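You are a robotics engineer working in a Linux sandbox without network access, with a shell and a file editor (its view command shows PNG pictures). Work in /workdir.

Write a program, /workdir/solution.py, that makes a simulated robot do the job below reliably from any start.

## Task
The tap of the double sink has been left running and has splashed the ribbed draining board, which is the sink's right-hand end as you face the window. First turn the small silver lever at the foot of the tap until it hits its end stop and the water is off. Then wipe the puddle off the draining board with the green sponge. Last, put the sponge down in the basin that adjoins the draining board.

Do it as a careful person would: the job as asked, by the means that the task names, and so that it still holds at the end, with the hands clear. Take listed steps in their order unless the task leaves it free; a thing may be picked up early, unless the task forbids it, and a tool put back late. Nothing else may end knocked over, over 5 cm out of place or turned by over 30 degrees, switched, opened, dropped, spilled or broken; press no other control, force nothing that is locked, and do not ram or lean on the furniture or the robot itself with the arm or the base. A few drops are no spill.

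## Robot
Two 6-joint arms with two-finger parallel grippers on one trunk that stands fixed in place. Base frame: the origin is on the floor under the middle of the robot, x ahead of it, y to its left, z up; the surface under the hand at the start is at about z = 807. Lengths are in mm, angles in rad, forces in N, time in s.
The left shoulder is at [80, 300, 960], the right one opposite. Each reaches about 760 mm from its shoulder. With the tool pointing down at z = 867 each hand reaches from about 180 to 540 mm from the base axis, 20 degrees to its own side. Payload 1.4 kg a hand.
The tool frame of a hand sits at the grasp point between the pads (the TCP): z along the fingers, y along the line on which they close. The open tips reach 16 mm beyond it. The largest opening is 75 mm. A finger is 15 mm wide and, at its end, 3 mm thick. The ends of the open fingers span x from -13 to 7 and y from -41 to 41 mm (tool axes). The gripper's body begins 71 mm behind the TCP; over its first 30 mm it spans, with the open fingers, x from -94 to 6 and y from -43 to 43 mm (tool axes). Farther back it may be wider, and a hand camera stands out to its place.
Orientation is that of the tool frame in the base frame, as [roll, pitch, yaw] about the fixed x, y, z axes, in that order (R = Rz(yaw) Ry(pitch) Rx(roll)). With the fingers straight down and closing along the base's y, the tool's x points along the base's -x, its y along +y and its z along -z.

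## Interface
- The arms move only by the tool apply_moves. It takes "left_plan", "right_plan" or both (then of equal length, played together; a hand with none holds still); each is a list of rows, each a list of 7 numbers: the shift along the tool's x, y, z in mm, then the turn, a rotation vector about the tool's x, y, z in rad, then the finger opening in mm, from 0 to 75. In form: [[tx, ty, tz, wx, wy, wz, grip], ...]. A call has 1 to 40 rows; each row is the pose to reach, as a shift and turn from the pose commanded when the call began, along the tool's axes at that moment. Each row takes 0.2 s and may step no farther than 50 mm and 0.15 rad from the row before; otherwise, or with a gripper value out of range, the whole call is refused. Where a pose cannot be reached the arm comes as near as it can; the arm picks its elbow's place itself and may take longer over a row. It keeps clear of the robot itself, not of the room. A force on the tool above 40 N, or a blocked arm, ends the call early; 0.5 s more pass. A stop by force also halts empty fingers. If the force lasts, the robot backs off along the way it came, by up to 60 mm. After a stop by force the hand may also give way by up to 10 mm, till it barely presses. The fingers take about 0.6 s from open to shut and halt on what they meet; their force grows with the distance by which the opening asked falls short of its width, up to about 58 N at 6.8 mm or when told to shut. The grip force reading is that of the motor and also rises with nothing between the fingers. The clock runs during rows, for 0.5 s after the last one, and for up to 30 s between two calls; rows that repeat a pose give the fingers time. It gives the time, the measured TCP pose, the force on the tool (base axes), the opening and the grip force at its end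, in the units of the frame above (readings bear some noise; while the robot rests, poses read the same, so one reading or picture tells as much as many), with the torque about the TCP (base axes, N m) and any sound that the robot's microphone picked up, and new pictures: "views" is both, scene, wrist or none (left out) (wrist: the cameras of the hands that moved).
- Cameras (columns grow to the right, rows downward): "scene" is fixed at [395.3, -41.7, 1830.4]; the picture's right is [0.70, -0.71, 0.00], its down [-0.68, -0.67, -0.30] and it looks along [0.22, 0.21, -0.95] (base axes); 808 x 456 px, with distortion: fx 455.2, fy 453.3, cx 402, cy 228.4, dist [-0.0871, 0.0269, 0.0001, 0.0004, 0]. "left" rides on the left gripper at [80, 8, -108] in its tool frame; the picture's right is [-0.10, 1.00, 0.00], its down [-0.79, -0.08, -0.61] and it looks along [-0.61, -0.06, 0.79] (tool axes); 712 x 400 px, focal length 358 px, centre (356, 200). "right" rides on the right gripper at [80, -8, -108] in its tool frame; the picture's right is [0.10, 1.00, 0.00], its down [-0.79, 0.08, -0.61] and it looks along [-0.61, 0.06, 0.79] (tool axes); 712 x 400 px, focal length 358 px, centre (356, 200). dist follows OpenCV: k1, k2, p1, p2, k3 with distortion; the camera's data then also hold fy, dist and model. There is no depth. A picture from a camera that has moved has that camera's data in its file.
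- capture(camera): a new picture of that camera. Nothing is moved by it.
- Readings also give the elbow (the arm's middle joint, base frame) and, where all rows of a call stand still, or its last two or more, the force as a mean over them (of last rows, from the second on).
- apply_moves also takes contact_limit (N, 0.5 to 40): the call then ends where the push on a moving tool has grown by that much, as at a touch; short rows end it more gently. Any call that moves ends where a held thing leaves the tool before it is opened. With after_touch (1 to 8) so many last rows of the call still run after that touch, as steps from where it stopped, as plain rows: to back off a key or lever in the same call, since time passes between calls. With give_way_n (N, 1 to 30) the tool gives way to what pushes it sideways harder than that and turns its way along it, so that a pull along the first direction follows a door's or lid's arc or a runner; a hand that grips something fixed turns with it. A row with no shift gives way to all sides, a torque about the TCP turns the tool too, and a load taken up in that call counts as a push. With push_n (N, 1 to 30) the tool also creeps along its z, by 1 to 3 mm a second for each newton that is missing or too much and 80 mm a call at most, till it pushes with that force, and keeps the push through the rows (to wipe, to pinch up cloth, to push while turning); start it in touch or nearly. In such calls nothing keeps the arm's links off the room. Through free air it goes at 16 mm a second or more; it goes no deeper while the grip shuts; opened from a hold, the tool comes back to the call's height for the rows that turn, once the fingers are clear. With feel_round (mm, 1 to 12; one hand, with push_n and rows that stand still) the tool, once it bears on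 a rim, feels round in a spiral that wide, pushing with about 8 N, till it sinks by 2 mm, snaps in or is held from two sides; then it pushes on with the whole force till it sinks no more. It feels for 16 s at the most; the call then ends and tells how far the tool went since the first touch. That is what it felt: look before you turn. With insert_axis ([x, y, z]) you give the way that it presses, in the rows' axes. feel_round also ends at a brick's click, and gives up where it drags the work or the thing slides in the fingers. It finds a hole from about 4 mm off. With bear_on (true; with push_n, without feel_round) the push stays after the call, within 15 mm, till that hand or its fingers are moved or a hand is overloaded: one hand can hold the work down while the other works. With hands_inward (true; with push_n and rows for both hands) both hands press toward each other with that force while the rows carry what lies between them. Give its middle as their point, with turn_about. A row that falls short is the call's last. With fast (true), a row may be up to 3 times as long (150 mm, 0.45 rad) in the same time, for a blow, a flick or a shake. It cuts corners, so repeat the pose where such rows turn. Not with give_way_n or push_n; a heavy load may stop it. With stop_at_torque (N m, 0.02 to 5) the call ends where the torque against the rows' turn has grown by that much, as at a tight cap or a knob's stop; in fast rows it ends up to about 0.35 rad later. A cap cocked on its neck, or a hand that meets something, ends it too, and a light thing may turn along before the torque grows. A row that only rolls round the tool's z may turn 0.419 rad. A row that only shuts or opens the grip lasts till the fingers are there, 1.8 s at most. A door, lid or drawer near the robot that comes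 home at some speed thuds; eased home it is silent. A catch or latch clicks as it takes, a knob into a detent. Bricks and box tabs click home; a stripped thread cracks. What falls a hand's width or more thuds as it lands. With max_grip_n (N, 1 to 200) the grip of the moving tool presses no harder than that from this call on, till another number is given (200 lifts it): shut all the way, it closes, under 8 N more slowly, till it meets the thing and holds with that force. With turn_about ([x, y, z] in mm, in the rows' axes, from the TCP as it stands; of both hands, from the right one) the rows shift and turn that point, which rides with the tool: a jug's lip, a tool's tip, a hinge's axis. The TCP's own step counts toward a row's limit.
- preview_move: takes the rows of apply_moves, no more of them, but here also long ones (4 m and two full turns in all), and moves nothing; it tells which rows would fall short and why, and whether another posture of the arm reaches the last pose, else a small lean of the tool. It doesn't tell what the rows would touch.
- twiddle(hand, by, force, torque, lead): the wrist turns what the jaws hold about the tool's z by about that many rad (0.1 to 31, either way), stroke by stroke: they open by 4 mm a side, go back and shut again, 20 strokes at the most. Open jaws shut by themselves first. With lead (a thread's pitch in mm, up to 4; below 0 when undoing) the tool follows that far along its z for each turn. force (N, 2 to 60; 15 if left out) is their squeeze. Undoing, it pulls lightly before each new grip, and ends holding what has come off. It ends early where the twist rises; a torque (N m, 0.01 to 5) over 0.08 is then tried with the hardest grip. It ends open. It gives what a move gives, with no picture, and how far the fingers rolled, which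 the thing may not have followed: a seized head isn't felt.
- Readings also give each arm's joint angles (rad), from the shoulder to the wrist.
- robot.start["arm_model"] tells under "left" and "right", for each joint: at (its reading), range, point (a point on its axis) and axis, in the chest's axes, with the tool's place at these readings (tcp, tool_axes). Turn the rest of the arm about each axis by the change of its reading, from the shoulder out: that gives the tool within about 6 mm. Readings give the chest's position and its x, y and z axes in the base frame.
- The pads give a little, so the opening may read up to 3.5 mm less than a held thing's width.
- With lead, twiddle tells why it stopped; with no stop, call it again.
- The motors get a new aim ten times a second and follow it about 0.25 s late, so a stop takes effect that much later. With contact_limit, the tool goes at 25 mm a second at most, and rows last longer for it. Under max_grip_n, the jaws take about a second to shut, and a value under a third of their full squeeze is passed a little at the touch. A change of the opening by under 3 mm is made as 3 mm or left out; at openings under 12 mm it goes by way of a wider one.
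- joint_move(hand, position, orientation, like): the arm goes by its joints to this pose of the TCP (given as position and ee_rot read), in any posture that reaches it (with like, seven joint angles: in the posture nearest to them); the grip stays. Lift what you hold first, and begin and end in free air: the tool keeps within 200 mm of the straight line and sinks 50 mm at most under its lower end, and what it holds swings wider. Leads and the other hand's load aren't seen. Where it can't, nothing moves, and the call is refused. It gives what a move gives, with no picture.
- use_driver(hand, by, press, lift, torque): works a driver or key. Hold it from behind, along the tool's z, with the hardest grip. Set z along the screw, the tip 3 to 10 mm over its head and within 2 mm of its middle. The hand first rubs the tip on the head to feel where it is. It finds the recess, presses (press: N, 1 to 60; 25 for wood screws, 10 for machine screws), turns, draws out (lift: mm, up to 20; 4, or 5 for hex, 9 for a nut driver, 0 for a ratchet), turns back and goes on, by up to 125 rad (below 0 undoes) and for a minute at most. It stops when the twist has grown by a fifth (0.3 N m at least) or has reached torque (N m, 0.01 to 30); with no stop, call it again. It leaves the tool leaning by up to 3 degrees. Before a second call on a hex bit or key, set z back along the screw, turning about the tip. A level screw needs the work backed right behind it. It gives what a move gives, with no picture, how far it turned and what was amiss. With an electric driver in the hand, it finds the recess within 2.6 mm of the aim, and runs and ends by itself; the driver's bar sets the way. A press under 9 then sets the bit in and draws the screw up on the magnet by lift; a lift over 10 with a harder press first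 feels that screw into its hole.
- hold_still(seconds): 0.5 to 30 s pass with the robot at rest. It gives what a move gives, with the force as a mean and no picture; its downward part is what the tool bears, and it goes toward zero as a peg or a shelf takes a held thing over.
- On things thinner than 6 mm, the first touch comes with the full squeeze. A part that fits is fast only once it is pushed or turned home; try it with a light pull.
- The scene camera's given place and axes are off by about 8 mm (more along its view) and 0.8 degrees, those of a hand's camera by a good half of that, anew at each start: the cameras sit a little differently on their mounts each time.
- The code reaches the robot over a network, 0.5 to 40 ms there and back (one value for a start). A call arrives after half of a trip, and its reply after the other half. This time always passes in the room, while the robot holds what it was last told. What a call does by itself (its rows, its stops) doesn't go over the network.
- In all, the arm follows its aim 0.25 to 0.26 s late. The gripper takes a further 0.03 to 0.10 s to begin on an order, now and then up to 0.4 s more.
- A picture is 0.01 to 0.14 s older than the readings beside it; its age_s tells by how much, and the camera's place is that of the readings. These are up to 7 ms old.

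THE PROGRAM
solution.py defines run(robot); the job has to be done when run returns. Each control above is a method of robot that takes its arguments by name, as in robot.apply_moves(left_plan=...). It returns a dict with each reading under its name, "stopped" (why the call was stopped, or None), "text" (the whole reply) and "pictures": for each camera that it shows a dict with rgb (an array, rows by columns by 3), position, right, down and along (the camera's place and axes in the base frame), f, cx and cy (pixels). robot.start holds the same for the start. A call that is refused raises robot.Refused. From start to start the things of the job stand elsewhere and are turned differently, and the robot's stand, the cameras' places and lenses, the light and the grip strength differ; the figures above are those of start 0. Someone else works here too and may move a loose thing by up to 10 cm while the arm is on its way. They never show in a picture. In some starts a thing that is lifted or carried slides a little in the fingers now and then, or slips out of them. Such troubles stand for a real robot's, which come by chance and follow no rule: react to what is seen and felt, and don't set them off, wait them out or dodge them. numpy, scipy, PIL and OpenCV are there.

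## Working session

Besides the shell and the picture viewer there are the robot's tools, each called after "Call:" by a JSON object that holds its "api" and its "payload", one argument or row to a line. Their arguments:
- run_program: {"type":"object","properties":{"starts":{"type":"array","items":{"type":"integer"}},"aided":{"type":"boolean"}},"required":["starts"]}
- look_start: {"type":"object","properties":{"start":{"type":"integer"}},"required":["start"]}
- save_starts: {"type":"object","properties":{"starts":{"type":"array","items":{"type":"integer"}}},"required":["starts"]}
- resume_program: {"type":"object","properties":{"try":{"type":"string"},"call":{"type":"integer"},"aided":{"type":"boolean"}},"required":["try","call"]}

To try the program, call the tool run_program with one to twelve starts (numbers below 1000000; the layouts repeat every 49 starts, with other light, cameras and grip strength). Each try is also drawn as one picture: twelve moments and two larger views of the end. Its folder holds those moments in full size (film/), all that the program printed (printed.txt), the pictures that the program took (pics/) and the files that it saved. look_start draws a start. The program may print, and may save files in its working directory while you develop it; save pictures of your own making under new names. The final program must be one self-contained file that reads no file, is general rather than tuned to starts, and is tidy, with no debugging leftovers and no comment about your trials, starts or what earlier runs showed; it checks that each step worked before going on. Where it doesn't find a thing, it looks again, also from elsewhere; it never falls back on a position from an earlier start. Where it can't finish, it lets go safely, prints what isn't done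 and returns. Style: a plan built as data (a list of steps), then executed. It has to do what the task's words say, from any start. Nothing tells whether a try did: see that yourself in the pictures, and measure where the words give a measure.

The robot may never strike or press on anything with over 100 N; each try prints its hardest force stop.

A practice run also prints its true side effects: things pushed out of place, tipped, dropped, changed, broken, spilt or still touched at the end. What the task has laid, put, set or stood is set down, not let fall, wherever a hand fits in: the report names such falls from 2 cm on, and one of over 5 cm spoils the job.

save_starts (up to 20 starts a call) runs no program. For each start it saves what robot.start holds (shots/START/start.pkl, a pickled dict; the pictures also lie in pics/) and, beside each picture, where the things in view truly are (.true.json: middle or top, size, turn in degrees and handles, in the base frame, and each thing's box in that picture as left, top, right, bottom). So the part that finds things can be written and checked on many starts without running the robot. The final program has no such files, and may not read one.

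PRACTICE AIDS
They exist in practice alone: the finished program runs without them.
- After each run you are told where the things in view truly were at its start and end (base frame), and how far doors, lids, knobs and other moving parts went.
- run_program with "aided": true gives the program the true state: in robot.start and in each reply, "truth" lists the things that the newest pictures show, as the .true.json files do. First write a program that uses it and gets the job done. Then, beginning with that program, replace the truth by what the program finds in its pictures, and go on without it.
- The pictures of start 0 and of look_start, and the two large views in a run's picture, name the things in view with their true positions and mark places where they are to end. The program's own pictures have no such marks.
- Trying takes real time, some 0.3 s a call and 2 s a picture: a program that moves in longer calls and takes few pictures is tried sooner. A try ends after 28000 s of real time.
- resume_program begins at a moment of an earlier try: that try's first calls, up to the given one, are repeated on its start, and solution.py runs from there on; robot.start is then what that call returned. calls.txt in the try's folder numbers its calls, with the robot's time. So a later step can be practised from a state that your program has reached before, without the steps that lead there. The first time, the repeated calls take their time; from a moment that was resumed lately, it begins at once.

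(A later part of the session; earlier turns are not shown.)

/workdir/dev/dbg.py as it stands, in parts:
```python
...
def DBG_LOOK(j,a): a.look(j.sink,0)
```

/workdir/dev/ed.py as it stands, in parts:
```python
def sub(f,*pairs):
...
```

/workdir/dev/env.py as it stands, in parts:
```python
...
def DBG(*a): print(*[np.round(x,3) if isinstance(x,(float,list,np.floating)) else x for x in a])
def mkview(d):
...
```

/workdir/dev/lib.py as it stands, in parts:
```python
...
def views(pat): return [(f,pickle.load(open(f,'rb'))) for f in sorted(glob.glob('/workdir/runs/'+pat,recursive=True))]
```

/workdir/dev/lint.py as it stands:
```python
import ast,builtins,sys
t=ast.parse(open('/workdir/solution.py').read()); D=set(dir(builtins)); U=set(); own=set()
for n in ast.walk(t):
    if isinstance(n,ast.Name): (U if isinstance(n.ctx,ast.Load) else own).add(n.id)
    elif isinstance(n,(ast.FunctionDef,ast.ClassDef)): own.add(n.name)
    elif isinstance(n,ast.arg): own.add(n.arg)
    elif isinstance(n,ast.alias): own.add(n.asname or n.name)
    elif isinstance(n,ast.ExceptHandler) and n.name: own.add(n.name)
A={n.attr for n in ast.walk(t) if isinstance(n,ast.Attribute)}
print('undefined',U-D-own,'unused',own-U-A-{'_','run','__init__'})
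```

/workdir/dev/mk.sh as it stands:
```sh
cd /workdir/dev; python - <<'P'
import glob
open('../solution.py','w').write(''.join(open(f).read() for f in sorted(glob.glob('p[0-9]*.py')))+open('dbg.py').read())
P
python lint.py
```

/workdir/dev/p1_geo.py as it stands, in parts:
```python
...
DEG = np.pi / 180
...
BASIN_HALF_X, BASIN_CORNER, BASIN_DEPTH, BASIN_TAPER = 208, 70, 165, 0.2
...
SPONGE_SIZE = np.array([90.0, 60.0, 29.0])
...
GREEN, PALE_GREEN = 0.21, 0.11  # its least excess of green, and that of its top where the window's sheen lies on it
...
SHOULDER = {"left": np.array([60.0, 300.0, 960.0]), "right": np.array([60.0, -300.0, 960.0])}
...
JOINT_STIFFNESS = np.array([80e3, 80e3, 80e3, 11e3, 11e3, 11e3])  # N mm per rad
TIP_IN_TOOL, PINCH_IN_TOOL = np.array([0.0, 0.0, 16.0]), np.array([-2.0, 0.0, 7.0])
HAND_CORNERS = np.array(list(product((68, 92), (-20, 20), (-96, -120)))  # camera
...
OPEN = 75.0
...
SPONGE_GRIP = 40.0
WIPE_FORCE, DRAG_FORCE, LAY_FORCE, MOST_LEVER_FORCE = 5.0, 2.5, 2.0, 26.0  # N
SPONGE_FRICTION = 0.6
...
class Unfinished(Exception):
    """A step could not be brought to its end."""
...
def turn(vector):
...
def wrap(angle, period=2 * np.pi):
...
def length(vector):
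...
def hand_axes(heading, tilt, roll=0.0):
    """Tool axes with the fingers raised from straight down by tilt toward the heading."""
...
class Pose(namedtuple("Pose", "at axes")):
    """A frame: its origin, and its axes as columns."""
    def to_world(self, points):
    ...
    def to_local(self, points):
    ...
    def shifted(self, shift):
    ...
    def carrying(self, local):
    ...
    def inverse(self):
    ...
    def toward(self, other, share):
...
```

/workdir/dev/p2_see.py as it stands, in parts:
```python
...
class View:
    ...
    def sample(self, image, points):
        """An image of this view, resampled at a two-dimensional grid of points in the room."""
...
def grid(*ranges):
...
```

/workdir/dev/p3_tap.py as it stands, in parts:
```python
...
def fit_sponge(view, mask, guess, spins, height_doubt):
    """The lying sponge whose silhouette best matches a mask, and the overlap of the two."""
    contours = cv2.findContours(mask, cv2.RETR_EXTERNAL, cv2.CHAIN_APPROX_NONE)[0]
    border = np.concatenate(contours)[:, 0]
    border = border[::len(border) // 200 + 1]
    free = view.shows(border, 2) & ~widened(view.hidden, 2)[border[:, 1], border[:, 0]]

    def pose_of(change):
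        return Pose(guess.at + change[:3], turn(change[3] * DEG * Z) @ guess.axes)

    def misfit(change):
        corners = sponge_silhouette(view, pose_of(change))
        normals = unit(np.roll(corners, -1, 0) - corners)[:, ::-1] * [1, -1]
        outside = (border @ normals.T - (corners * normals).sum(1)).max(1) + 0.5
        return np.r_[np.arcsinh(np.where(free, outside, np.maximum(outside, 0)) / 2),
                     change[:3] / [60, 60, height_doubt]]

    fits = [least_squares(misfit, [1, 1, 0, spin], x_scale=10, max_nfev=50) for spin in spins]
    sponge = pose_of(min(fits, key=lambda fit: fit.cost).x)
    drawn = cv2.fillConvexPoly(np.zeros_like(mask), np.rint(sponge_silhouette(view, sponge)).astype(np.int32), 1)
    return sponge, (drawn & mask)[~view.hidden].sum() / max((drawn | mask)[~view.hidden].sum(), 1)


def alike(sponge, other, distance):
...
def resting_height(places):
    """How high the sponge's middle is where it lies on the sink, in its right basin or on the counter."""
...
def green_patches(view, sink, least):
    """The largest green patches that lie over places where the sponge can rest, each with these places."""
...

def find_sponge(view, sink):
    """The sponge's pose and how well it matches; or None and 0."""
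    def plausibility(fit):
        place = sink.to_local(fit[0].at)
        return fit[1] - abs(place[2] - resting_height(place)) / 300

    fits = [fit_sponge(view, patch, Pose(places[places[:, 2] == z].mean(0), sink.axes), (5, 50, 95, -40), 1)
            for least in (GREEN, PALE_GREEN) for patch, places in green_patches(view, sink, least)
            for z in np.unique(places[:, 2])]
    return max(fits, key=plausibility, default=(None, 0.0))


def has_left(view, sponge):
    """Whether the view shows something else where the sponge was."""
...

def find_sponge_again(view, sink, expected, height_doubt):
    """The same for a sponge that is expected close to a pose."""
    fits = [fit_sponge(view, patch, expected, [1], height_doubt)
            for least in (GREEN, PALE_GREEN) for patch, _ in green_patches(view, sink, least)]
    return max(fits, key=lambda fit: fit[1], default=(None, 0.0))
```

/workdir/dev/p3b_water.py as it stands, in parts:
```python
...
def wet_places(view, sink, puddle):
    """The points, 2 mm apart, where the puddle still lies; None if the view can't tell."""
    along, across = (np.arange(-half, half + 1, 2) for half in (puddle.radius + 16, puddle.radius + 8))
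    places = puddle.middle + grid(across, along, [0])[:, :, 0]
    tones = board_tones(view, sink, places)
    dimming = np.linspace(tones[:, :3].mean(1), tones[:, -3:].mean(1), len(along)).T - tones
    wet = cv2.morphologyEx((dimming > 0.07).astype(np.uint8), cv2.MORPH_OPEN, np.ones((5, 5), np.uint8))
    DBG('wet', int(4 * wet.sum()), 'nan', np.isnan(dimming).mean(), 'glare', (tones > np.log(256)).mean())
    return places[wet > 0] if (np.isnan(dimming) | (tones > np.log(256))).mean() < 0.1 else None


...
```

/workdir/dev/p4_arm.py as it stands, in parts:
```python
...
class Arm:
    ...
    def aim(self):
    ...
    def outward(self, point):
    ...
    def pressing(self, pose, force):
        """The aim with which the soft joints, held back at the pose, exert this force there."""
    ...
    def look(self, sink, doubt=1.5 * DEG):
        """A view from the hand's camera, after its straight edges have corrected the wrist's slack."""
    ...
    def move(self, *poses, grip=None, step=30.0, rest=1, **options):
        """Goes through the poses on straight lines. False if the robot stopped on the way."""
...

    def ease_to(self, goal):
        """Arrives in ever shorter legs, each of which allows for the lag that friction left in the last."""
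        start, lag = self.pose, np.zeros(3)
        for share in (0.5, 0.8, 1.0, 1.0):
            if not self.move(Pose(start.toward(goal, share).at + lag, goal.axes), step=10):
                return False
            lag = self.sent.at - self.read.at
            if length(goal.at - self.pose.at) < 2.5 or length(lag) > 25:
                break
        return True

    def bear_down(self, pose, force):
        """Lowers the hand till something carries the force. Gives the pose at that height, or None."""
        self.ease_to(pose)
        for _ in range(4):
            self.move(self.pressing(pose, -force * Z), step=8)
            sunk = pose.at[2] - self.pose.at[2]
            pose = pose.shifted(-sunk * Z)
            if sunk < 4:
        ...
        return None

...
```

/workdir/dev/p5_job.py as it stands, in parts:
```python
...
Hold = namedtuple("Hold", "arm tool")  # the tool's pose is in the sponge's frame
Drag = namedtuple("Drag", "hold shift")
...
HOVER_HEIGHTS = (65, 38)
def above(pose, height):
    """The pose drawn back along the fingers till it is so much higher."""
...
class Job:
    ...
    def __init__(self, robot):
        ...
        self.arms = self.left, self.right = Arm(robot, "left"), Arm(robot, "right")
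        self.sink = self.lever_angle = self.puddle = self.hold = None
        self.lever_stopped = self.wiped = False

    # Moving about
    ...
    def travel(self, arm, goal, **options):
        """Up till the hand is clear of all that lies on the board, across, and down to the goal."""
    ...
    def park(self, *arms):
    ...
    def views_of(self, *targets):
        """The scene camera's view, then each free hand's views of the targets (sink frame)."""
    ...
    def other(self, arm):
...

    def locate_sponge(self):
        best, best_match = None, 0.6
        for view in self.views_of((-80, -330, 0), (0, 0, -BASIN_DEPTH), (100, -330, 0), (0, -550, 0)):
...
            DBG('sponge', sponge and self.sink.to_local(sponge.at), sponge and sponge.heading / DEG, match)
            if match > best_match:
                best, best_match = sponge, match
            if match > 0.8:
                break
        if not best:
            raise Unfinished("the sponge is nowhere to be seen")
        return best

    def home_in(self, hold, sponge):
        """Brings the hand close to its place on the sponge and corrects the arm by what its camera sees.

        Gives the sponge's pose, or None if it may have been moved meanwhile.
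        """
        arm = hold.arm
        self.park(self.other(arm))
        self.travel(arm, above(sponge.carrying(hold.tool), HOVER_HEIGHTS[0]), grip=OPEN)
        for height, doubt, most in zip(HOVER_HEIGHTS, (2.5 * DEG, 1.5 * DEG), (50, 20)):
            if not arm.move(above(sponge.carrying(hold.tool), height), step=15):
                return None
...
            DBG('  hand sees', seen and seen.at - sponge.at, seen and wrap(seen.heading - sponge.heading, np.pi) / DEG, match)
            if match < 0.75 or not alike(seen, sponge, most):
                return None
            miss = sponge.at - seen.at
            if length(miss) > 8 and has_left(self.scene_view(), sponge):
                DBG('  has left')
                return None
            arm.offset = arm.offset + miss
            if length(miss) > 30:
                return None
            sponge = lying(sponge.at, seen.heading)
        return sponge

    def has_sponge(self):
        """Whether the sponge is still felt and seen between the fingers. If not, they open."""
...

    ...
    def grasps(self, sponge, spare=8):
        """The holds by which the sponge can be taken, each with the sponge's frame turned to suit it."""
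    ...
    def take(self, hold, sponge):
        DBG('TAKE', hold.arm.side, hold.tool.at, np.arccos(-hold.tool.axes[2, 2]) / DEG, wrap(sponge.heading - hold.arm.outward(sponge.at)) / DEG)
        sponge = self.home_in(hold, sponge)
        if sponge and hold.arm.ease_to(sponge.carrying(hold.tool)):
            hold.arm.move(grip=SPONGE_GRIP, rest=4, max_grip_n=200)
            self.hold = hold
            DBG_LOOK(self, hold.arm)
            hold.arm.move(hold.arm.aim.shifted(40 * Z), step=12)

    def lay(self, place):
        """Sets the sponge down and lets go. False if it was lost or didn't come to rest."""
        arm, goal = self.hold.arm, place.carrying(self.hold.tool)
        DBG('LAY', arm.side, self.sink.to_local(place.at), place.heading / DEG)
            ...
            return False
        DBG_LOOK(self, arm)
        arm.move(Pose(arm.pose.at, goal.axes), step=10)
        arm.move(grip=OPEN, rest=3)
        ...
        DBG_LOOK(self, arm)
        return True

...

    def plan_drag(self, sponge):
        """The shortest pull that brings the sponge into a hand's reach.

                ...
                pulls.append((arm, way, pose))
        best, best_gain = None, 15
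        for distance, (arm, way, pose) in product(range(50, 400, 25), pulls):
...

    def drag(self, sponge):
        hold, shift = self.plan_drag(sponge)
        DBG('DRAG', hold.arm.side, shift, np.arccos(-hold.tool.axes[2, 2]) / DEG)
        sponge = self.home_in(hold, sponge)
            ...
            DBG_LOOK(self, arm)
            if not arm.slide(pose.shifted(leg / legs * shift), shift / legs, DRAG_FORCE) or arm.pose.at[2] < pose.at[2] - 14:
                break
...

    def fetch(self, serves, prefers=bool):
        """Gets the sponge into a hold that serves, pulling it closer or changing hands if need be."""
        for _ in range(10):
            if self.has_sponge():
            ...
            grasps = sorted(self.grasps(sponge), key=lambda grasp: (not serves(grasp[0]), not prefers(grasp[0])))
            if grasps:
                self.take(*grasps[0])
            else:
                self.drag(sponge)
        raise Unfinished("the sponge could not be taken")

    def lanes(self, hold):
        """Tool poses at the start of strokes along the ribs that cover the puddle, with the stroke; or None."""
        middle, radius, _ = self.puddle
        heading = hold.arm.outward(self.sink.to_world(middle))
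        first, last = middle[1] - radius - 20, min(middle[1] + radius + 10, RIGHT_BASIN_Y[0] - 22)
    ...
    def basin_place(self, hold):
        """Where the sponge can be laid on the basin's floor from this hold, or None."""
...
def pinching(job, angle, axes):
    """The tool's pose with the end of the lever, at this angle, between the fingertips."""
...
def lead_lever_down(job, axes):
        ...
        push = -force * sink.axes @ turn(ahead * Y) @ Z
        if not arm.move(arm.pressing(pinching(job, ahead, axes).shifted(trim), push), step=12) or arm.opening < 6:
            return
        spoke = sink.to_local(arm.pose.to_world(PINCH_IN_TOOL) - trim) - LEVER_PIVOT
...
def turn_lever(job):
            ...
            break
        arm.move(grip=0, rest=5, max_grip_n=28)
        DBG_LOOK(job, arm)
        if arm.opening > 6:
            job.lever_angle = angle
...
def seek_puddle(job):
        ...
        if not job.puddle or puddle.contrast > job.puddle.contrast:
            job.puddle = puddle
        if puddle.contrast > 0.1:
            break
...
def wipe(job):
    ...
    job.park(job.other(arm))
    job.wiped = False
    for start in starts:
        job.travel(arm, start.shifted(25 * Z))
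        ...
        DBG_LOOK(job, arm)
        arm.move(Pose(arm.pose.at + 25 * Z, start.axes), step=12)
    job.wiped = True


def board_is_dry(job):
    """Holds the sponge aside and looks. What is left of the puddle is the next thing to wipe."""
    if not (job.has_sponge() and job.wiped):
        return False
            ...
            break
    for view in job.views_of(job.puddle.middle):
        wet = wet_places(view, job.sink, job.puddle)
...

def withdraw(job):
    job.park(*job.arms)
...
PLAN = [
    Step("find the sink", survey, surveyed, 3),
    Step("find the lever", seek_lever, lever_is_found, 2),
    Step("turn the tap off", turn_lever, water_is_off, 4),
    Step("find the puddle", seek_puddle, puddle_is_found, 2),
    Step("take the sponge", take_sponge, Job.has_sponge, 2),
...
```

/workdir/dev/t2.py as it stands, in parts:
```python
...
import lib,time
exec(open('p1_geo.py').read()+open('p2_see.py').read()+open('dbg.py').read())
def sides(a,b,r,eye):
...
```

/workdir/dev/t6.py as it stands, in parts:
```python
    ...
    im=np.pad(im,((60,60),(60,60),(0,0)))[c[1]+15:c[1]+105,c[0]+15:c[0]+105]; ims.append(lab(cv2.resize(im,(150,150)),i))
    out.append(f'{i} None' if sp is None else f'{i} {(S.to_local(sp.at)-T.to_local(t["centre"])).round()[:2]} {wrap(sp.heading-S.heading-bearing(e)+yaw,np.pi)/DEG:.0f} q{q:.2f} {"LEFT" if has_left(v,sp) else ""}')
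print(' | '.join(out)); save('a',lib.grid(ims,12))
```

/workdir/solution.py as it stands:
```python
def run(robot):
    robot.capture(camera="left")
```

View /workdir/v/a.png

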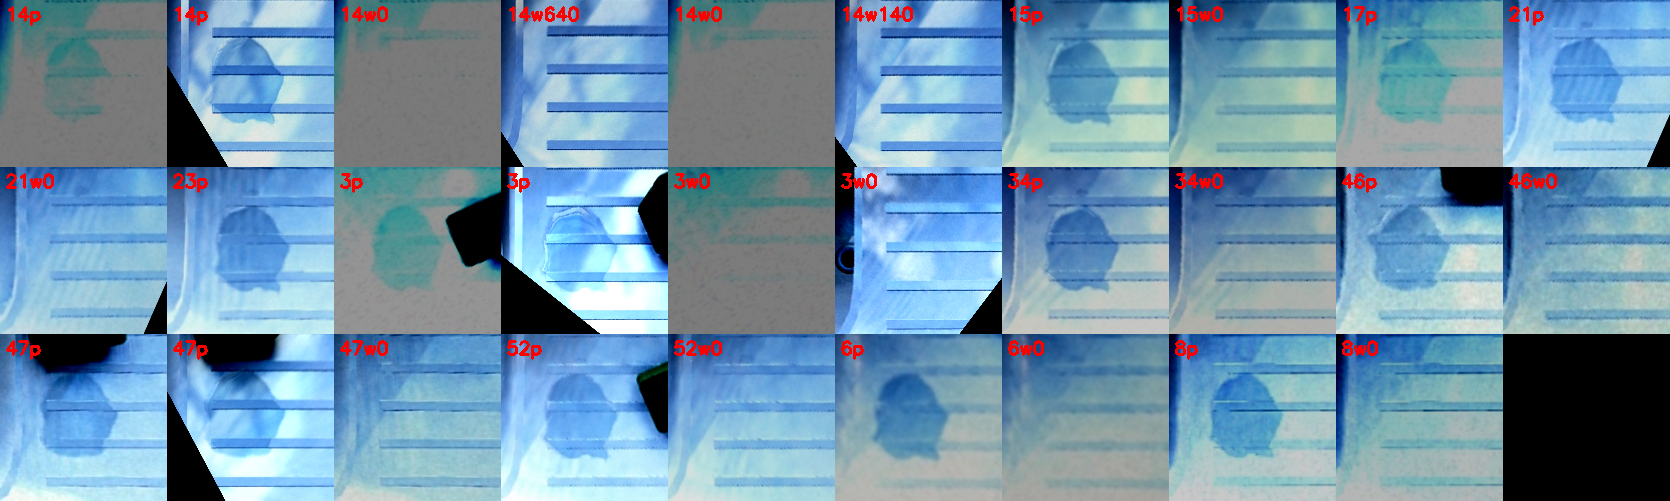

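```bash
cd /workdir/dev && python - <<'E'
from ed import sub
sub('p1_geo.py','np.array([-2.0, 0.0, 7.0])','np.array([0.0, 0.0, 5.0])')
sub('p3_tap.py',('def find_sponge(view, sink):','def find_sponge_again'),'''def half_height(sponge):
    return np.abs(sponge.axes[2]) @ SPONGE_SIZE / 2


def is_on_edge(sponge):
    return sponge.axes[2, 2] < 0.5


def on_edge(sponge):
    return Pose(sponge.at + (SPONGE_SIZE[1] - SPONGE_SIZE[2]) / 2 * Z, sponge.axes @ turn(np.pi / 2 * X))


def dark_side_out(view, sponge):
    """A sponge that stands on edge, with its z toward the dark layer that belongs on top."""
    across = grid(np.arange(-35, 36, 5), [SPONGE_SIZE[1] / 2], np.arange(-14, 15))[:, 0]
    tones = view.sample(view.rgb[..., 1], sponge.to_world(across)).mean(0)
    return sponge if tones[-12:].min() < tones[:12].min() else Pose(sponge.at, turn(np.pi * Z) @ sponge.axes)


def find_sponge(view, sink):
    """The sponge's pose and how well it matches; or None and 0."""
    def plausibility(fit):
        place = sink.to_local(fit[0].at) + (SPONGE_SIZE[2] / 2 - half_height(fit[0])) * Z
        return fit[1] - abs(place[2] - resting_height(place)) / 300 - 0.04 * is_on_edge(fit[0])

    fits = []
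    for patch, places in green_patches(view, sink, GREEN) + green_patches(view, sink, PALE_GREEN):
        for level in np.unique(places[:, 2]):
            flat = Pose(places[places[:, 2] == level].mean(0), sink.axes)
            fits += [fit_sponge(view, patch, guess, (5, 50, 95, -40), 1) for guess in (flat, on_edge(flat))]
    sponge, match = max(fits, key=plausibility, default=(None, 0.0))
    return dark_side_out(view, sponge) if sponge and is_on_edge(sponge) else sponge, match


''','"""The lying sponge whose','"""The sponge whose')
sub('p3b_water.py',"    wet = cv2.morphologyEx((dimming > 0.07).astype(np.uint8), cv2.MORPH_OPEN, np.ones((5, 5), np.uint8))",
"""    wet = (dimming > 0.07) & (length(places - puddle.middle) < puddle.radius + 8)
    wet = cv2.morphologyEx(wet.astype(np.uint8), cv2.MORPH_OPEN, np.ones((5, 5), np.uint8))""")
sub('p4_arm.py',('    def ease_to(self, goal):','    def bear_down'),'''    def line_up(self, goal):
        """Nudges the hand sideways till the goal lies midway between the fingers."""
        for _ in range(6):
            miss = (goal.at - self.pose.at) @ goal.axes[:, 1]
            if abs(miss) < 2 or not self.move(self.aim.shifted(0.8 * miss * goal.axes[:, 1]), step=5):
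                break

    def ease_to(self, goal):
        """Arrives in ever shorter legs, each of which allows for the lag that friction left in the last."""
        start = self.pose
        for share in (0.35, 0.8, 1.0, 1.0, 1.0):
            lag = self.sent.at - self.read.at
            if length(goal.at - self.pose.at) < 3.5 or length(lag) > 30:
                break
            if not self.move(Pose(start.toward(goal, share).at + lag, goal.axes), step=10):
                return False
        return True

''')
sub('p5_job.py',
'''        self.sink = self.lever_angle = self.puddle = self.hold = None
        self.lever_stopped = self.wiped = False
''','''        self.sink = self.lever_angle = self.puddle = self.wet_middle = self.hold = None
        self.lever_stopped = self.sponge_laid = False
        self.wipes = 0
        self.false_leads = []  # where the sponge seemed to be, but a close look didn't find it
''',
('    def locate_sponge(self):','    def has_sponge'),'''    def locate_sponge(self):
        best, best_match = None, 0.5
        for view in self.views_of((-80, -330, 0), (0, 0, -BASIN_DEPTH), (100, -330, 0), (0, -550, 0)):
            sponge, match = find_sponge(view, self.sink)
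            DBG('sponge', sponge and self.sink.to_local(sponge.at), sponge and sponge.heading / DEG, match)
            if sponge:
                match -= 0.1 * sum(alike(sponge, lead, 12) for lead in self.false_leads)
            if match > best_match:
                best, best_match = sponge, match
            if match > 0.85:
                break
        if not best:
            raise Unfinished("the sponge is nowhere to be seen")
        return best

    def home_in(self, hold, sponge):
        """Brings the hand close to its place on the sponge and corrects the arm by what its camera sees.

        Gives the sponge's pose, or None if it may have been moved meanwhile.
        """
        arm = hold.arm
        self.park(self.other(arm))
        self.travel(arm, above(sponge.carrying(hold.tool), HOVER_HEIGHTS[0]), grip=OPEN)
        for height, doubt, most in zip(HOVER_HEIGHTS, (2.5 * DEG, 1.5 * DEG), (22, 12)):
            if not arm.move(above(sponge.carrying(hold.tool), height), step=15):
                return None
            seen, match = find_sponge_again(arm.look(self.sink, doubt), self.sink, sponge, 15)
            DBG('  hand sees', seen and seen.at - sponge.at, seen and wrap(seen.heading - sponge.heading, np.pi) / DEG, match)
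            if match < 0.8 or not alike(seen, sponge, 2.5 * most):
                self.false_leads.append(sponge)
                return None
            arm.offset = arm.offset + sponge.at - seen.at
            if not alike(seen, sponge, most):
                return None
            sponge = Pose(sponge.at, seen.axes)
        return sponge

''',
'''        sponge = self.home_in(hold, sponge)
        if sponge and hold.arm.ease_to(sponge.carrying(hold.tool)):
            hold.arm.move(grip=SPONGE_GRIP, rest=4, max_grip_n=200)
            self.hold = hold
            DBG_LOOK(self, hold.arm)
            hold.arm.move(hold.arm.aim.shifted(40 * Z), step=12)
''','''        sponge = self.home_in(hold, sponge)
        if not sponge:
            return
        arm, grasp = hold.arm, sponge.carrying(hold.tool)
        arm.line_up(grasp)
        if arm.ease_to(grasp):
            arm.move(grip=SPONGE_GRIP, rest=4, max_grip_n=200)
            self.hold = hold
            arm.move(arm.aim.shifted(40 * Z), step=12)
''',
'''        DBG_LOOK(self, arm)
        arm.move(Pose(arm.pose.at, goal.axes), step=10)''','''        arm.move(Pose(arm.pose.at, goal.axes), step=10)''',
'''        DBG_LOOK(self, arm)
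        return True''','''        return True''',
('    def plan_drag(self, sponge):','        best, best_gain = None, 15'),'''    def fingertip_on(self, arm, sponge, way):
        """The pose in which the shut fingers' tip bears on the sponge's trailing edge, or None.

        The hand lies on its side, which keeps its camera off the board and lets it reach farther.
        """
        behind = 1 / (np.abs(way @ sponge.axes) / (SPONGE_SIZE / 2 - 9)).max()
        tip = sponge.at - behind * way + (half_height(sponge) - 2) * Z
        for tilt in (48, 55, 61, 66, 69):
            axes = hand_axes(arm.outward(sponge.at), tilt * DEG, (85 if arm is self.left else -85) * DEG)
            pose = Pose(tip - axes @ TIP_IN_TOOL, axes)
            if self.fits(arm, pose, spare=4):
                return pose
        return None

    def plan_topple(self, sponge):
        """The pull that lays a sponge which stands on edge flat again."""
        way = -sponge.axes[:, 2]
        for arm in sorted(self.arms, key=lambda arm: length(sponge.at - SHOULDER[arm.side])):
            pose = self.fingertip_on(arm, sponge, way)
            if pose:
                return Drag(Hold(arm, sponge.inverse().carrying(pose)), 45 * way)
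        raise Unfinished("the sponge stands on edge out of reach")

    def plan_drag(self, sponge):
        """The shortest pull that brings the sponge into a hand's reach."""
        pulls = []
        for swerve, arm in product((0, 20, -20, 40, -40, 60, -60, 80, -80), self.arms):
            way = -turn((arm.outward(sponge.at) + swerve * DEG) * Z) @ X
            pose = self.fingertip_on(arm, sponge, way)
            if pose:
                pulls.append((arm, way, pose))
        pulls.sort(key=lambda pull: round(pull[2].axes[2, 2], 2))  # the steepest hand first
''',
'''    def drag(self, sponge):
        hold, shift = self.plan_drag(sponge)
''','''    def drag(self, sponge, hold, shift):
''',
'''            DBG_LOOK(self, arm)
            if not arm.slide''','''            if not arm.slide''',
'''            if grasps:
                self.take(*grasps[0])
            else:
                self.drag(sponge)
''','''            if is_on_edge(sponge):
                self.drag(sponge, *self.plan_topple(sponge))
            elif grasps:
                self.take(*grasps[0])
            else:
                self.drag(sponge, *self.plan_drag(sponge))
''',
'for _ in range(10):','for _ in range(14):',
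'        middle, radius, _ = self.puddle\n','        middle, radius = self.wet_middle, self.puddle.radius\n',
'''            job.puddle = puddle
''','''            job.puddle, job.wet_middle = puddle, puddle.middle
''',
'    job.wiped = False\n','',
'''        DBG_LOOK(job, arm)
        arm.move(Pose(arm.pose.at + 25 * Z''','''        arm.move(Pose(arm.pose.at + 25 * Z''',
'    job.wiped = True\n','    job.wipes += 1\n',
'job.has_sponge() and job.wiped','job.has_sponge() and job.wipes',
('    for view in job.views_of(job.puddle.middle):','def withdraw'),'''    # Small dim patches that outlast a second wiping are reflections.
    allowed = (0.03 if job.wipes == 1 else 0.3) * np.pi * job.puddle.radius ** 2
    for view in job.views_of(job.puddle.middle):
        wet = wet_places(view, job.sink, job.puddle)
        if wet is not None and 4 * len(wet) > allowed:
            job.wet_middle = (job.puddle.middle + wet.mean(0)) / 2
            return False
        if wet is not None:
            break
    return True


def lay_in_basin(job):
    job.fetch(job.basin_place)
    job.sponge_laid = job.lay(job.basin_place(job.hold))


def sponge_is_in_basin(job):
    if not job.sponge_laid:
        return False
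    sponge = job.locate_sponge()
    return job.sink.to_local(sponge.at)[2] < -BASIN_DEPTH / 2 and not is_on_edge(sponge)


''',
'''        if not arm.move(arm.pressing(pinching(job, ahead, axes).shifted(trim), push), step=12) or arm.opening < 6:
''','''        aim = arm.pressing(pinching(job, ahead, axes).shifted(trim), push)
        if not arm.move(aim, step=12, max_grip_n=max(LEVER_PINCH, 4.5 * force)) or arm.opening < 6:
''','max_grip_n=28','max_grip_n=LEVER_PINCH')
sub('p1_geo.py','WIPE_FORCE, DRAG_FORCE, LAY_FORCE, MOST_LEVER_FORCE = 5.0, 2.5, 2.0, 26.0  # N','WIPE_FORCE, DRAG_FORCE, LAY_FORCE = 5.0, 2.5, 2.0  # N\nLEVER_PINCH, MOST_LEVER_FORCE = 28.0, 26.0  # N')
sub('t6.py'," {\"LEFT\" if has_left(v,sp) else \"\"}')"," {\"EDGE\" if is_on_edge(sp) else \"\"}')")
sub('fake.py',"46,.1)","46,.1); j.wet_middle=j.puddle.middle")
E
python t6.py | tr '|' '\n' | grep -e EDGE -e 'q0.[0-8]'; cat > t15.py <<'E'
from env import *
for f,d in views('013_start21/view04[3-6].pkl'):
    v=mkview(d); t=time.time(); s,q=find_sponge(v,v.sink); print(v.sink.to_local(s.at),s.axes[:,2],round(q,2),round(time.time()-t,1))
E
python t15.py; bash mk.sh; cat > x4.py <<'E'

_run=run
def run(robot):
    """resume harness: skip the lever steps"""
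    robot.start['pictures']={s:robot.capture(camera=s)['pictures'][s] for s in('left','right')}
    PLAN[1:6]=[]
    _run(robot)
E
cat x4.py >> ../solution.py; sed -n 146,150p ../runs/013_start21/calls.txt
```

```text
 52 [15.  5.] 2 q0.89 EDGE 
[ -72.3 -347.    33.3] [0.3 0.9 0. ] 0.96 0.3
[ -76.  -342.5   35.5] [0.4 0.9 0. ] 0.97 0.9
[ -71.9 -349.    35.9] [0.3 0.9 0. ] 0.97 0.3
[ -79.2 -347.6   34.8] [0.4 0.9 0. ] 0.96 0.8
undefined set() unused set()
146 188.3 s apply_moves
147 189.8 s apply_moves
148 194.9 s apply_moves
149 194.9 s capture
150 199.4 s apply_moves
```

Call:
{"api": "resume_program", "payload": {
  "try": "013_start21",
  "call": 148
}}

```text
start 21: the program ran to its end; ended at 287 s after 59 calls; force stops 0; side effects: none; picture: runs/016_start21/film.png
truly, at the start (base frame, mm): tap lever middle [799.0, 282.0, 895.0], turned to 50.0 degrees (shut 0.0, open 50.0); sponge middle [707.0, -33.0, 851.0]; right sink top [551.0, 182.0, 670.0], turned -179.0 degrees; swivel spout middle [729.0, 316.0, 1086.0], turned to 0.0 degrees (shut -50.0, open 30.0); soap bar middle [814.0, 170.0, 848.0], turned -174.0 degrees; soap dish middle [814.0, 170.0, 843.0], turned -179.0 degrees
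truly, at the end (base frame, mm): tap lever middle [792.0, 282.0, 880.0], turned to 0.0 degrees (shut 0.0, open 50.0); sponge middle [607.0, 157.0, 686.0]; right sink top [551.0, 182.0, 670.0], turned -179.0 degrees; swivel spout middle [729.0, 316.0, 1086.0], turned to -0.0 degrees (shut -50.0, open 30.0)
truly, parts that move: tap lever turns from 0 (shut) to 50 (open) degrees: 50 at the start, 0 to 50 on the way, 0 at the end; swivel spout turns from -50 (shut) to 30 (open) degrees: 0 at the start, 0 to 0 on the way, -0 at the end
The tap is off, the board is wiped and the sponge lies in the basin.
```

```bash
cd /workdir/dev && python sm.py '016*'; bash mk.sh
```

```text
== 016_start21 spo -72,-342,33,160,.97; DRAGr -15,-42,-0,118; v4:2,-23,2,-1,.98; spo -72,-342,33,160,.97; DRAGr -15,-42,-0,116; v6:0,1,-2,-1,.98; v7:1,-0,-1,.83,.97; spo -135,-379,18,-20,.94; TAKEl 44,33; v10:-36,-7,3,-0,.99; spo -135,-379,18,-20,.95; TAKEl 38,36; v12:-2,-0,2,.04,.99; v13:6,-1,-2,-0,.96; LAYl 50,-40,-150,-16; spo 56,-27,-147,165,.96
undefined set() unused set()
```

Call:
{"api": "run_program", "payload": {
  "starts": [17,23,21,44,1000,1001,1002,1004,1005,1007,1008,1009]
}}

```text
start 17: the program ran to its end; ended at 184 s after 130 calls; force stops 1, the hardest at 42 N; side effects: sponge was laid on the spill, not wiped over it; picture: runs/017_start17/film.png
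truly, at the start (base frame, mm): tap lever middle [787.0, 333.0, 901.0], turned to 50.0 degrees (shut 0.0, open 50.0); sponge middle [690.0, -109.0, 858.0]; right sink top [549.0, 212.0, 676.0], turned -174.0 degrees; swivel spout middle [714.0, 360.0, 1092.0], turned to 0.0 degrees (shut -50.0, open 30.0); soap bar middle [812.0, 222.0, 854.0], turned -169.0 degrees; soap dish middle [812.0, 222.0, 849.0], turned -174.0 degrees
truly, at the end (base frame, mm): tap lever middle [781.0, 332.0, 890.0], turned to 10.3 degrees (shut 0.0, open 50.0); sponge middle [690.0, -109.0, 858.0]; right sink top [549.0, 212.0, 676.0], turned -174.0 degrees; swivel spout middle [713.0, 367.0, 1092.0], turned to -4.4 degrees (shut -50.0, open 30.0)
truly, parts that move: tap lever turns from 0 (shut) to 50 (open) degrees: 50 at the start, -0 to 50 on the way, 10.3 at the end; swivel spout turns from -50 (shut) to 30 (open) degrees: 0 at the start, -4.4 to 0 on the way, -4.4 at the end
Could not turn the tap off: its check kept failing.
Not done: turn the tap off, find the puddle, take the sponge, wipe the draining board, put the sponge in the basin, take the hands away

start 23: the program ran to its end; ended at 516 s after 343 calls; force stops 1, the hardest at 47 N; side effects: none; picture: runs/017_start23/film.png
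truly, at the start (base frame, mm): tap lever middle [848.0, 225.0, 909.0], turned to 50.0 degrees (shut 0.0, open 50.0); sponge middle [640.0, -146.0, 866.0]; right sink top [591.0, 151.0, 684.0], turned 175.0 degrees; swivel spout middle [782.0, 266.0, 1100.0], turned to 0.0 degrees (shut -50.0, open 30.0)
truly, at the end (base frame, mm): tap lever middle [841.0, 225.0, 894.0], turned to 0.0 degrees (shut 0.0, open 50.0); sponge middle [459.0, -175.0, 866.0]; right sink top [591.0, 151.0, 684.0], turned 175.0 degrees
truly, parts that move: tap lever turns from 0 (shut) to 50 (open) degrees: 50 at the start, -0 to 50 on the way, 0 at the end; swivel spout turns from -50 (shut) to 30 (open) degrees: 0 at the start, -0.4 to 0 on the way, -0.4 at the end
Could not put the sponge in the basin: the sponge could not be taken.
Not done: put the sponge in the basin, take the hands away

start 21: the program ran to its end; ended at 226 s after 153 calls; force stops 0; side effects: none; picture: runs/017_start21/film.png
truly, at the start (base frame, mm): tap lever middle [799.0, 282.0, 895.0], turned to 50.0 degrees (shut 0.0, open 50.0); sponge middle [707.0, -33.0, 851.0]; right sink top [551.0, 182.0, 670.0], turned -179.0 degrees; swivel spout middle [729.0, 316.0, 1086.0], turned to 0.0 degrees (shut -50.0, open 30.0); soap bar middle [814.0, 170.0, 848.0], turned -174.0 degrees; soap dish middle [814.0, 170.0, 843.0], turned -179.0 degrees
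truly, at the end (base frame, mm): tap lever middle [792.0, 282.0, 880.0], turned to -0.0 degrees (shut 0.0, open 50.0); sponge middle [609.0, 135.0, 686.0]; right sink top [551.0, 182.0, 670.0], turned -179.0 degrees; swivel spout middle [729.0, 316.0, 1086.0], turned to 0.0 degrees (shut -50.0, open 30.0)
truly, parts that move: tap lever turns from 0 (shut) to 50 (open) degrees: 50 at the start, -0 to 50 on the way, -0 at the end; swivel spout turns from -50 (shut) to 30 (open) degrees: 0 at the start, 0 to 0 on the way, 0 at the end
The tap is off, the board is wiped and the sponge lies in the basin.

start 44: the program ran to its end; ended at 148 s after 103 calls; force stops 1, the hardest at 54 N; side effects: sponge was laid on the spill, not wiped over it; picture: runs/017_start44/film.png
truly, at the start (base frame, mm): tap lever middle [802.0, 504.0, 903.0], turned to 50.0 degrees (shut 0.0, open 50.0); sponge middle [732.0, 162.0, 859.0]; right sink top [566.0, 380.0, 678.0], turned -173.0 degrees; curtain ring middle [368.0, -110.0, 762.0], slid to -0.0 (shut 0.0, open 5.0); soap bar middle [828.0, 394.0, 856.0], turned -168.0 degrees; soap dish middle [828.0, 394.0, 851.0], turned -173.0 degrees
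truly, at the end (base frame, mm): tap lever middle [795.0, 503.0, 888.0], turned to -0.0 degrees (shut 0.0, open 50.0); sponge middle [732.0, 162.0, 859.0]; right sink top [566.0, 380.0, 678.0], turned -173.0 degrees
truly, parts that move: tap lever turns from 0 (shut) to 50 (open) degrees: 50 at the start, -0 to 50 on the way, -0 at the end; curtain ring slides from 0 (shut) to 5 (open) mm: -0 at the start, -0 to -0 on the way, -0 at the end; swivel spout turns from -50 (shut) to 30 (open) degrees: 0 at the start, -2.8 to 0 on the way, -2.8 at the end
Could not turn the tap off: its check kept failing.
Not done: turn the tap off, find the puddle, take the sponge, wipe the draining board, put the sponge in the basin, take the hands away

start 1000: the program ran to its end; ended at 271 s after 177 calls; force stops 0; side effects: none; picture: runs/017_start1000/film.png
truly, at the start (base frame, mm): tap lever middle [826.0, 259.0, 896.0], turned to 50.0 degrees (shut 0.0, open 50.0); sponge middle [589.0, -137.0, 852.0]; right sink top [570.0, 184.0, 671.0], turned 175.0 degrees; swivel spout middle [760.0, 300.0, 1087.0], turned to 0.0 degrees (shut -50.0, open 30.0)
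truly, at the end (base frame, mm): tap lever middle [819.0, 260.0, 881.0], turned to -0.0 degrees (shut 0.0, open 50.0); sponge middle [623.0, 135.0, 687.0]; right sink top [570.0, 184.0, 671.0], turned 175.0 degrees; swivel spout middle [760.0, 300.0, 1087.0], turned to -0.0 degrees (shut -50.0, open 30.0)
truly, parts that move: tap lever turns from 0 (shut) to 50 (open) degrees: 50 at the start, -0 to 50 on the way, -0 at the end; swivel spout turns from -50 (shut) to 30 (open) degrees: 0 at the start, 0 to 0 on the way, -0 at the end
The tap is off, the board is wiped and the sponge lies in the basin.

start 1001: the program ran to its end; ended at 586 s after 394 calls; force stops 3, the hardest at 49 N; side effects: none; picture: runs/017_start1001/film.png
truly, at the start (base frame, mm): tap lever middle [799.0, 282.0, 909.0], turned to 50.0 degrees (shut 0.0, open 50.0); sponge middle [707.0, -33.0, 865.0]; right sink top [551.0, 182.0, 684.0], turned -179.0 degrees; swivel spout middle [729.0, 316.0, 1099.0], turned to 0.0 degrees (shut -50.0, open 30.0); soap bar middle [814.0, 170.0, 862.0], turned -174.0 degrees; soap dish middle [814.0, 170.0, 857.0], turned -179.0 degrees
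truly, at the end (base frame, mm): tap lever middle [792.0, 282.0, 894.0], turned to 1.6 degrees (shut 0.0, open 50.0); sponge middle [454.0, -164.0, 865.0]; right sink top [551.0, 182.0, 684.0], turned -179.0 degrees; swivel spout middle [729.0, 316.0, 1099.0], turned to -0.1 degrees (shut -50.0, open 30.0)
truly, parts that move: tap lever turns from 0 (shut) to 50 (open) degrees: 50 at the start, -0 to 50 on the way, 1.6 at the end; swivel spout turns from -50 (shut) to 30 (open) degrees: 0 at the start, -0.1 to 0 on the way, -0.1 at the end
Could not put the sponge in the basin: the sponge could not be taken.
Not done: put the sponge in the basin, take the hands away

start 1002: the program ran to its end; ended at 191 s after 124 calls; force stops 0; side effects: none; picture: runs/017_start1002/film.png
truly, at the start (base frame, mm): tap lever middle [807.0, 216.0, 898.0], turned to 50.0 degrees (shut 0.0, open 50.0); sponge middle [731.0, -146.0, 855.0]; right sink top [567.0, 98.0, 674.0], turned -175.0 degrees; swivel spout middle [734.0, 244.0, 1089.0], turned to 0.0 degrees (shut -50.0, open 30.0); cutlery pot middle [536.0, 695.0, 912.0], turned -167.0 degrees
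truly, at the end (base frame, mm): tap lever middle [800.0, 215.0, 884.0], turned to -0.0 degrees (shut 0.0, open 50.0); sponge middle [564.0, 89.0, 690.0]; right sink top [567.0, 98.0, 674.0], turned -175.0 degrees; cutlery pot middle [536.0, 695.0, 912.0], turned -167.0 degrees; swivel spout middle [734.0, 244.0, 1089.0], turned to -0.0 degrees (shut -50.0, open 30.0)
truly, parts that move: tap lever turns from 0 (shut) to 50 (open) degrees: 50 at the start, -0 to 50 on the way, -0 at the end; swivel spout turns from -50 (shut) to 30 (open) degrees: 0 at the start, 0 to 0 on the way, -0 at the end
The tap is off, the board is wiped and the sponge lies in the basin.

start 1004: the program ran to its end; ended at 356 s after 229 calls; force stops 0; side effects: none; picture: runs/017_start1004/film.png
truly, at the start (base frame, mm): tap lever middle [810.0, 237.0, 906.0], turned to 50.0 degrees (shut 0.0, open 50.0); sponge middle [623.0, -180.0, 863.0]; right sink top [562.0, 136.0, 682.0], turned -179.0 degrees; swivel spout middle [739.0, 270.0, 1097.0], turned to 0.0 degrees (shut -50.0, open 30.0)
truly, at the end (base frame, mm): tap lever middle [803.0, 236.0, 892.0], turned to -0.0 degrees (shut 0.0, open 50.0); sponge middle [620.0, 92.0, 698.0]; right sink top [562.0, 136.0, 682.0], turned -179.0 degrees; swivel spout middle [739.0, 270.0, 1097.0], turned to -0.0 degrees (shut -50.0, open 30.0)
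truly, parts that move: tap lever turns from 0 (shut) to 50 (open) degrees: 50 at the start, -0 to 50 on the way, -0 at the end; swivel spout turns from -50 (shut) to 30 (open) degrees: 0 at the start, 0 to 0 on the way, -0 at the end
The tap is off, the board is wiped and the sponge lies in the basin.

start 1005: the program ran to its end; ended at 170 s after 124 calls; force stops 2, the hardest at 45 N; side effects: sponge was laid on the spill, not wiped over it; picture: runs/017_start1005/film.png
truly, at the start (base frame, mm): tap lever middle [811.0, 209.0, 901.0], turned to 50.0 degrees (shut 0.0, open 50.0); sponge middle [589.0, -289.0, 857.0]; right sink top [559.0, 122.0, 676.0], turned 178.0 degrees; swivel spout middle [743.0, 246.0, 1092.0], turned to 0.0 degrees (shut -50.0, open 30.0)
truly, at the end (base frame, mm): tap lever middle [805.0, 210.0, 886.0], turned to -0.0 degrees (shut 0.0, open 50.0); sponge middle [589.0, -289.0, 857.0]; right sink top [559.0, 122.0, 676.0], turned 178.0 degrees
truly, parts that move: tap lever turns from 0 (shut) to 50 (open) degrees: 50 at the start, -0 to 50 on the way, -0 at the end; swivel spout turns from -50 (shut) to 30 (open) degrees: 0 at the start, -3.8 to 0 on the way, -1.1 at the end
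Could not turn the tap off: its check kept failing.
Not done: turn the tap off, find the puddle, take the sponge, wipe the draining board, put the sponge in the basin, take the hands away

start 1007: the program ran to its end; ended at 259 s after 170 calls; force stops 0; side effects: none; picture: runs/017_start1007/film.png
truly, at the start (base frame, mm): tap lever middle [822.0, 247.0, 891.0], turned to 50.0 degrees (shut 0.0, open 50.0); sponge middle [672.0, -206.0, 847.0]; right sink top [571.0, 156.0, 666.0], turned 179.0 degrees; swivel spout middle [753.0, 283.0, 1082.0], turned to 0.0 degrees (shut -50.0, open 30.0)
truly, at the end (base frame, mm): tap lever middle [815.0, 247.0, 876.0], turned to -0.0 degrees (shut 0.0, open 50.0); sponge middle [625.0, 117.0, 682.0]; right sink top [571.0, 156.0, 666.0], turned 179.0 degrees; swivel spout middle [753.0, 283.0, 1082.0], turned to -0.0 degrees (shut -50.0, open 30.0)
truly, parts that move: tap lever turns from 0 (shut) to 50 (open) degrees: 50 at the start, -0 to 50 on the way, -0 at the end; swivel spout turns from -50 (shut) to 30 (open) degrees: 0 at the start, 0 to 0 on the way, -0 at the end
The tap is off, the board is wiped and the sponge lies in the basin.

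start 1008: the program ran to its end; ended at 205 s after 144 calls; force stops 1, the hardest at 48 N; side effects: none; picture: runs/017_start1008/film.png
truly, at the start (base frame, mm): tap lever middle [798.0, 285.0, 905.0], turned to 50.0 degrees (shut 0.0, open 50.0); sponge middle [486.0, -152.0, 861.0]; right sink top [539.0, 218.0, 680.0], turned 174.0 degrees; swivel spout middle [733.0, 327.0, 1096.0], turned to 0.0 degrees (shut -50.0, open 30.0); soap bar middle [798.0, 171.0, 858.0], turned 179.0 degrees; soap dish middle [798.0, 171.0, 853.0], turned 174.0 degrees
truly, at the end (base frame, mm): tap lever middle [791.0, 285.0, 890.0], turned to 0.0 degrees (shut 0.0, open 50.0); sponge middle [588.0, 176.0, 696.0]; right sink top [539.0, 218.0, 680.0], turned 174.0 degrees; swivel spout middle [733.0, 327.0, 1096.0], turned to -0.2 degrees (shut -50.0, open 30.0)
truly, parts that move: tap lever turns from 0 (shut) to 50 (open) degrees: 50 at the start, -0 to 50 on the way, 0 at the end; swivel spout turns from -50 (shut) to 30 (open) degrees: 0 at the start, -0.2 to 0 on the way, -0.2 at the end
The tap is off, the board is wiped and the sponge lies in the basin.

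start 1009: the program ran to its end; ended at 176 s after 118 calls; force stops 1, the hardest at 40 N; side effects: sponge was laid on the spill, not wiped over it; picture: runs/017_start1009/film.png
truly, at the start (base frame, mm): tap lever middle [774.0, 245.0, 892.0], turned to 50.0 degrees (shut 0.0, open 50.0); sponge middle [537.0, -253.0, 848.0]; right sink top [530.0, 136.0, 667.0], turned -177.0 degrees; swivel spout middle [702.0, 276.0, 1082.0], turned to 0.0 degrees (shut -50.0, open 30.0); soap bar middle [792.0, 133.0, 845.0], turned -172.0 degrees; soap dish middle [792.0, 133.0, 840.0], turned -177.0 degrees
truly, at the end (base frame, mm): tap lever middle [767.0, 244.0, 878.0], turned to 2.2 degrees (shut 0.0, open 50.0); sponge middle [537.0, -253.0, 848.0]; right sink top [530.0, 136.0, 667.0], turned -177.0 degrees; swivel spout middle [702.0, 276.0, 1082.0], turned to -0.4 degrees (shut -50.0, open 30.0); cutlery pot middle [521.0, 734.0, 905.0], turned -169.0 degrees
truly, parts that move: tap lever turns from 0 (shut) to 50 (open) degrees: 50 at the start, 2.2 to 50 on the way, 2.2 at the end; swivel spout turns from -50 (shut) to 30 (open) degrees: 0 at the start, -0.4 to 0 on the way, -0.4 at the end
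Could not turn the tap off: its check kept failing.
Not done: turn the tap off, find the puddle, take the sponge, wipe the draining board, put the sponge in the basin, take the hands away
```

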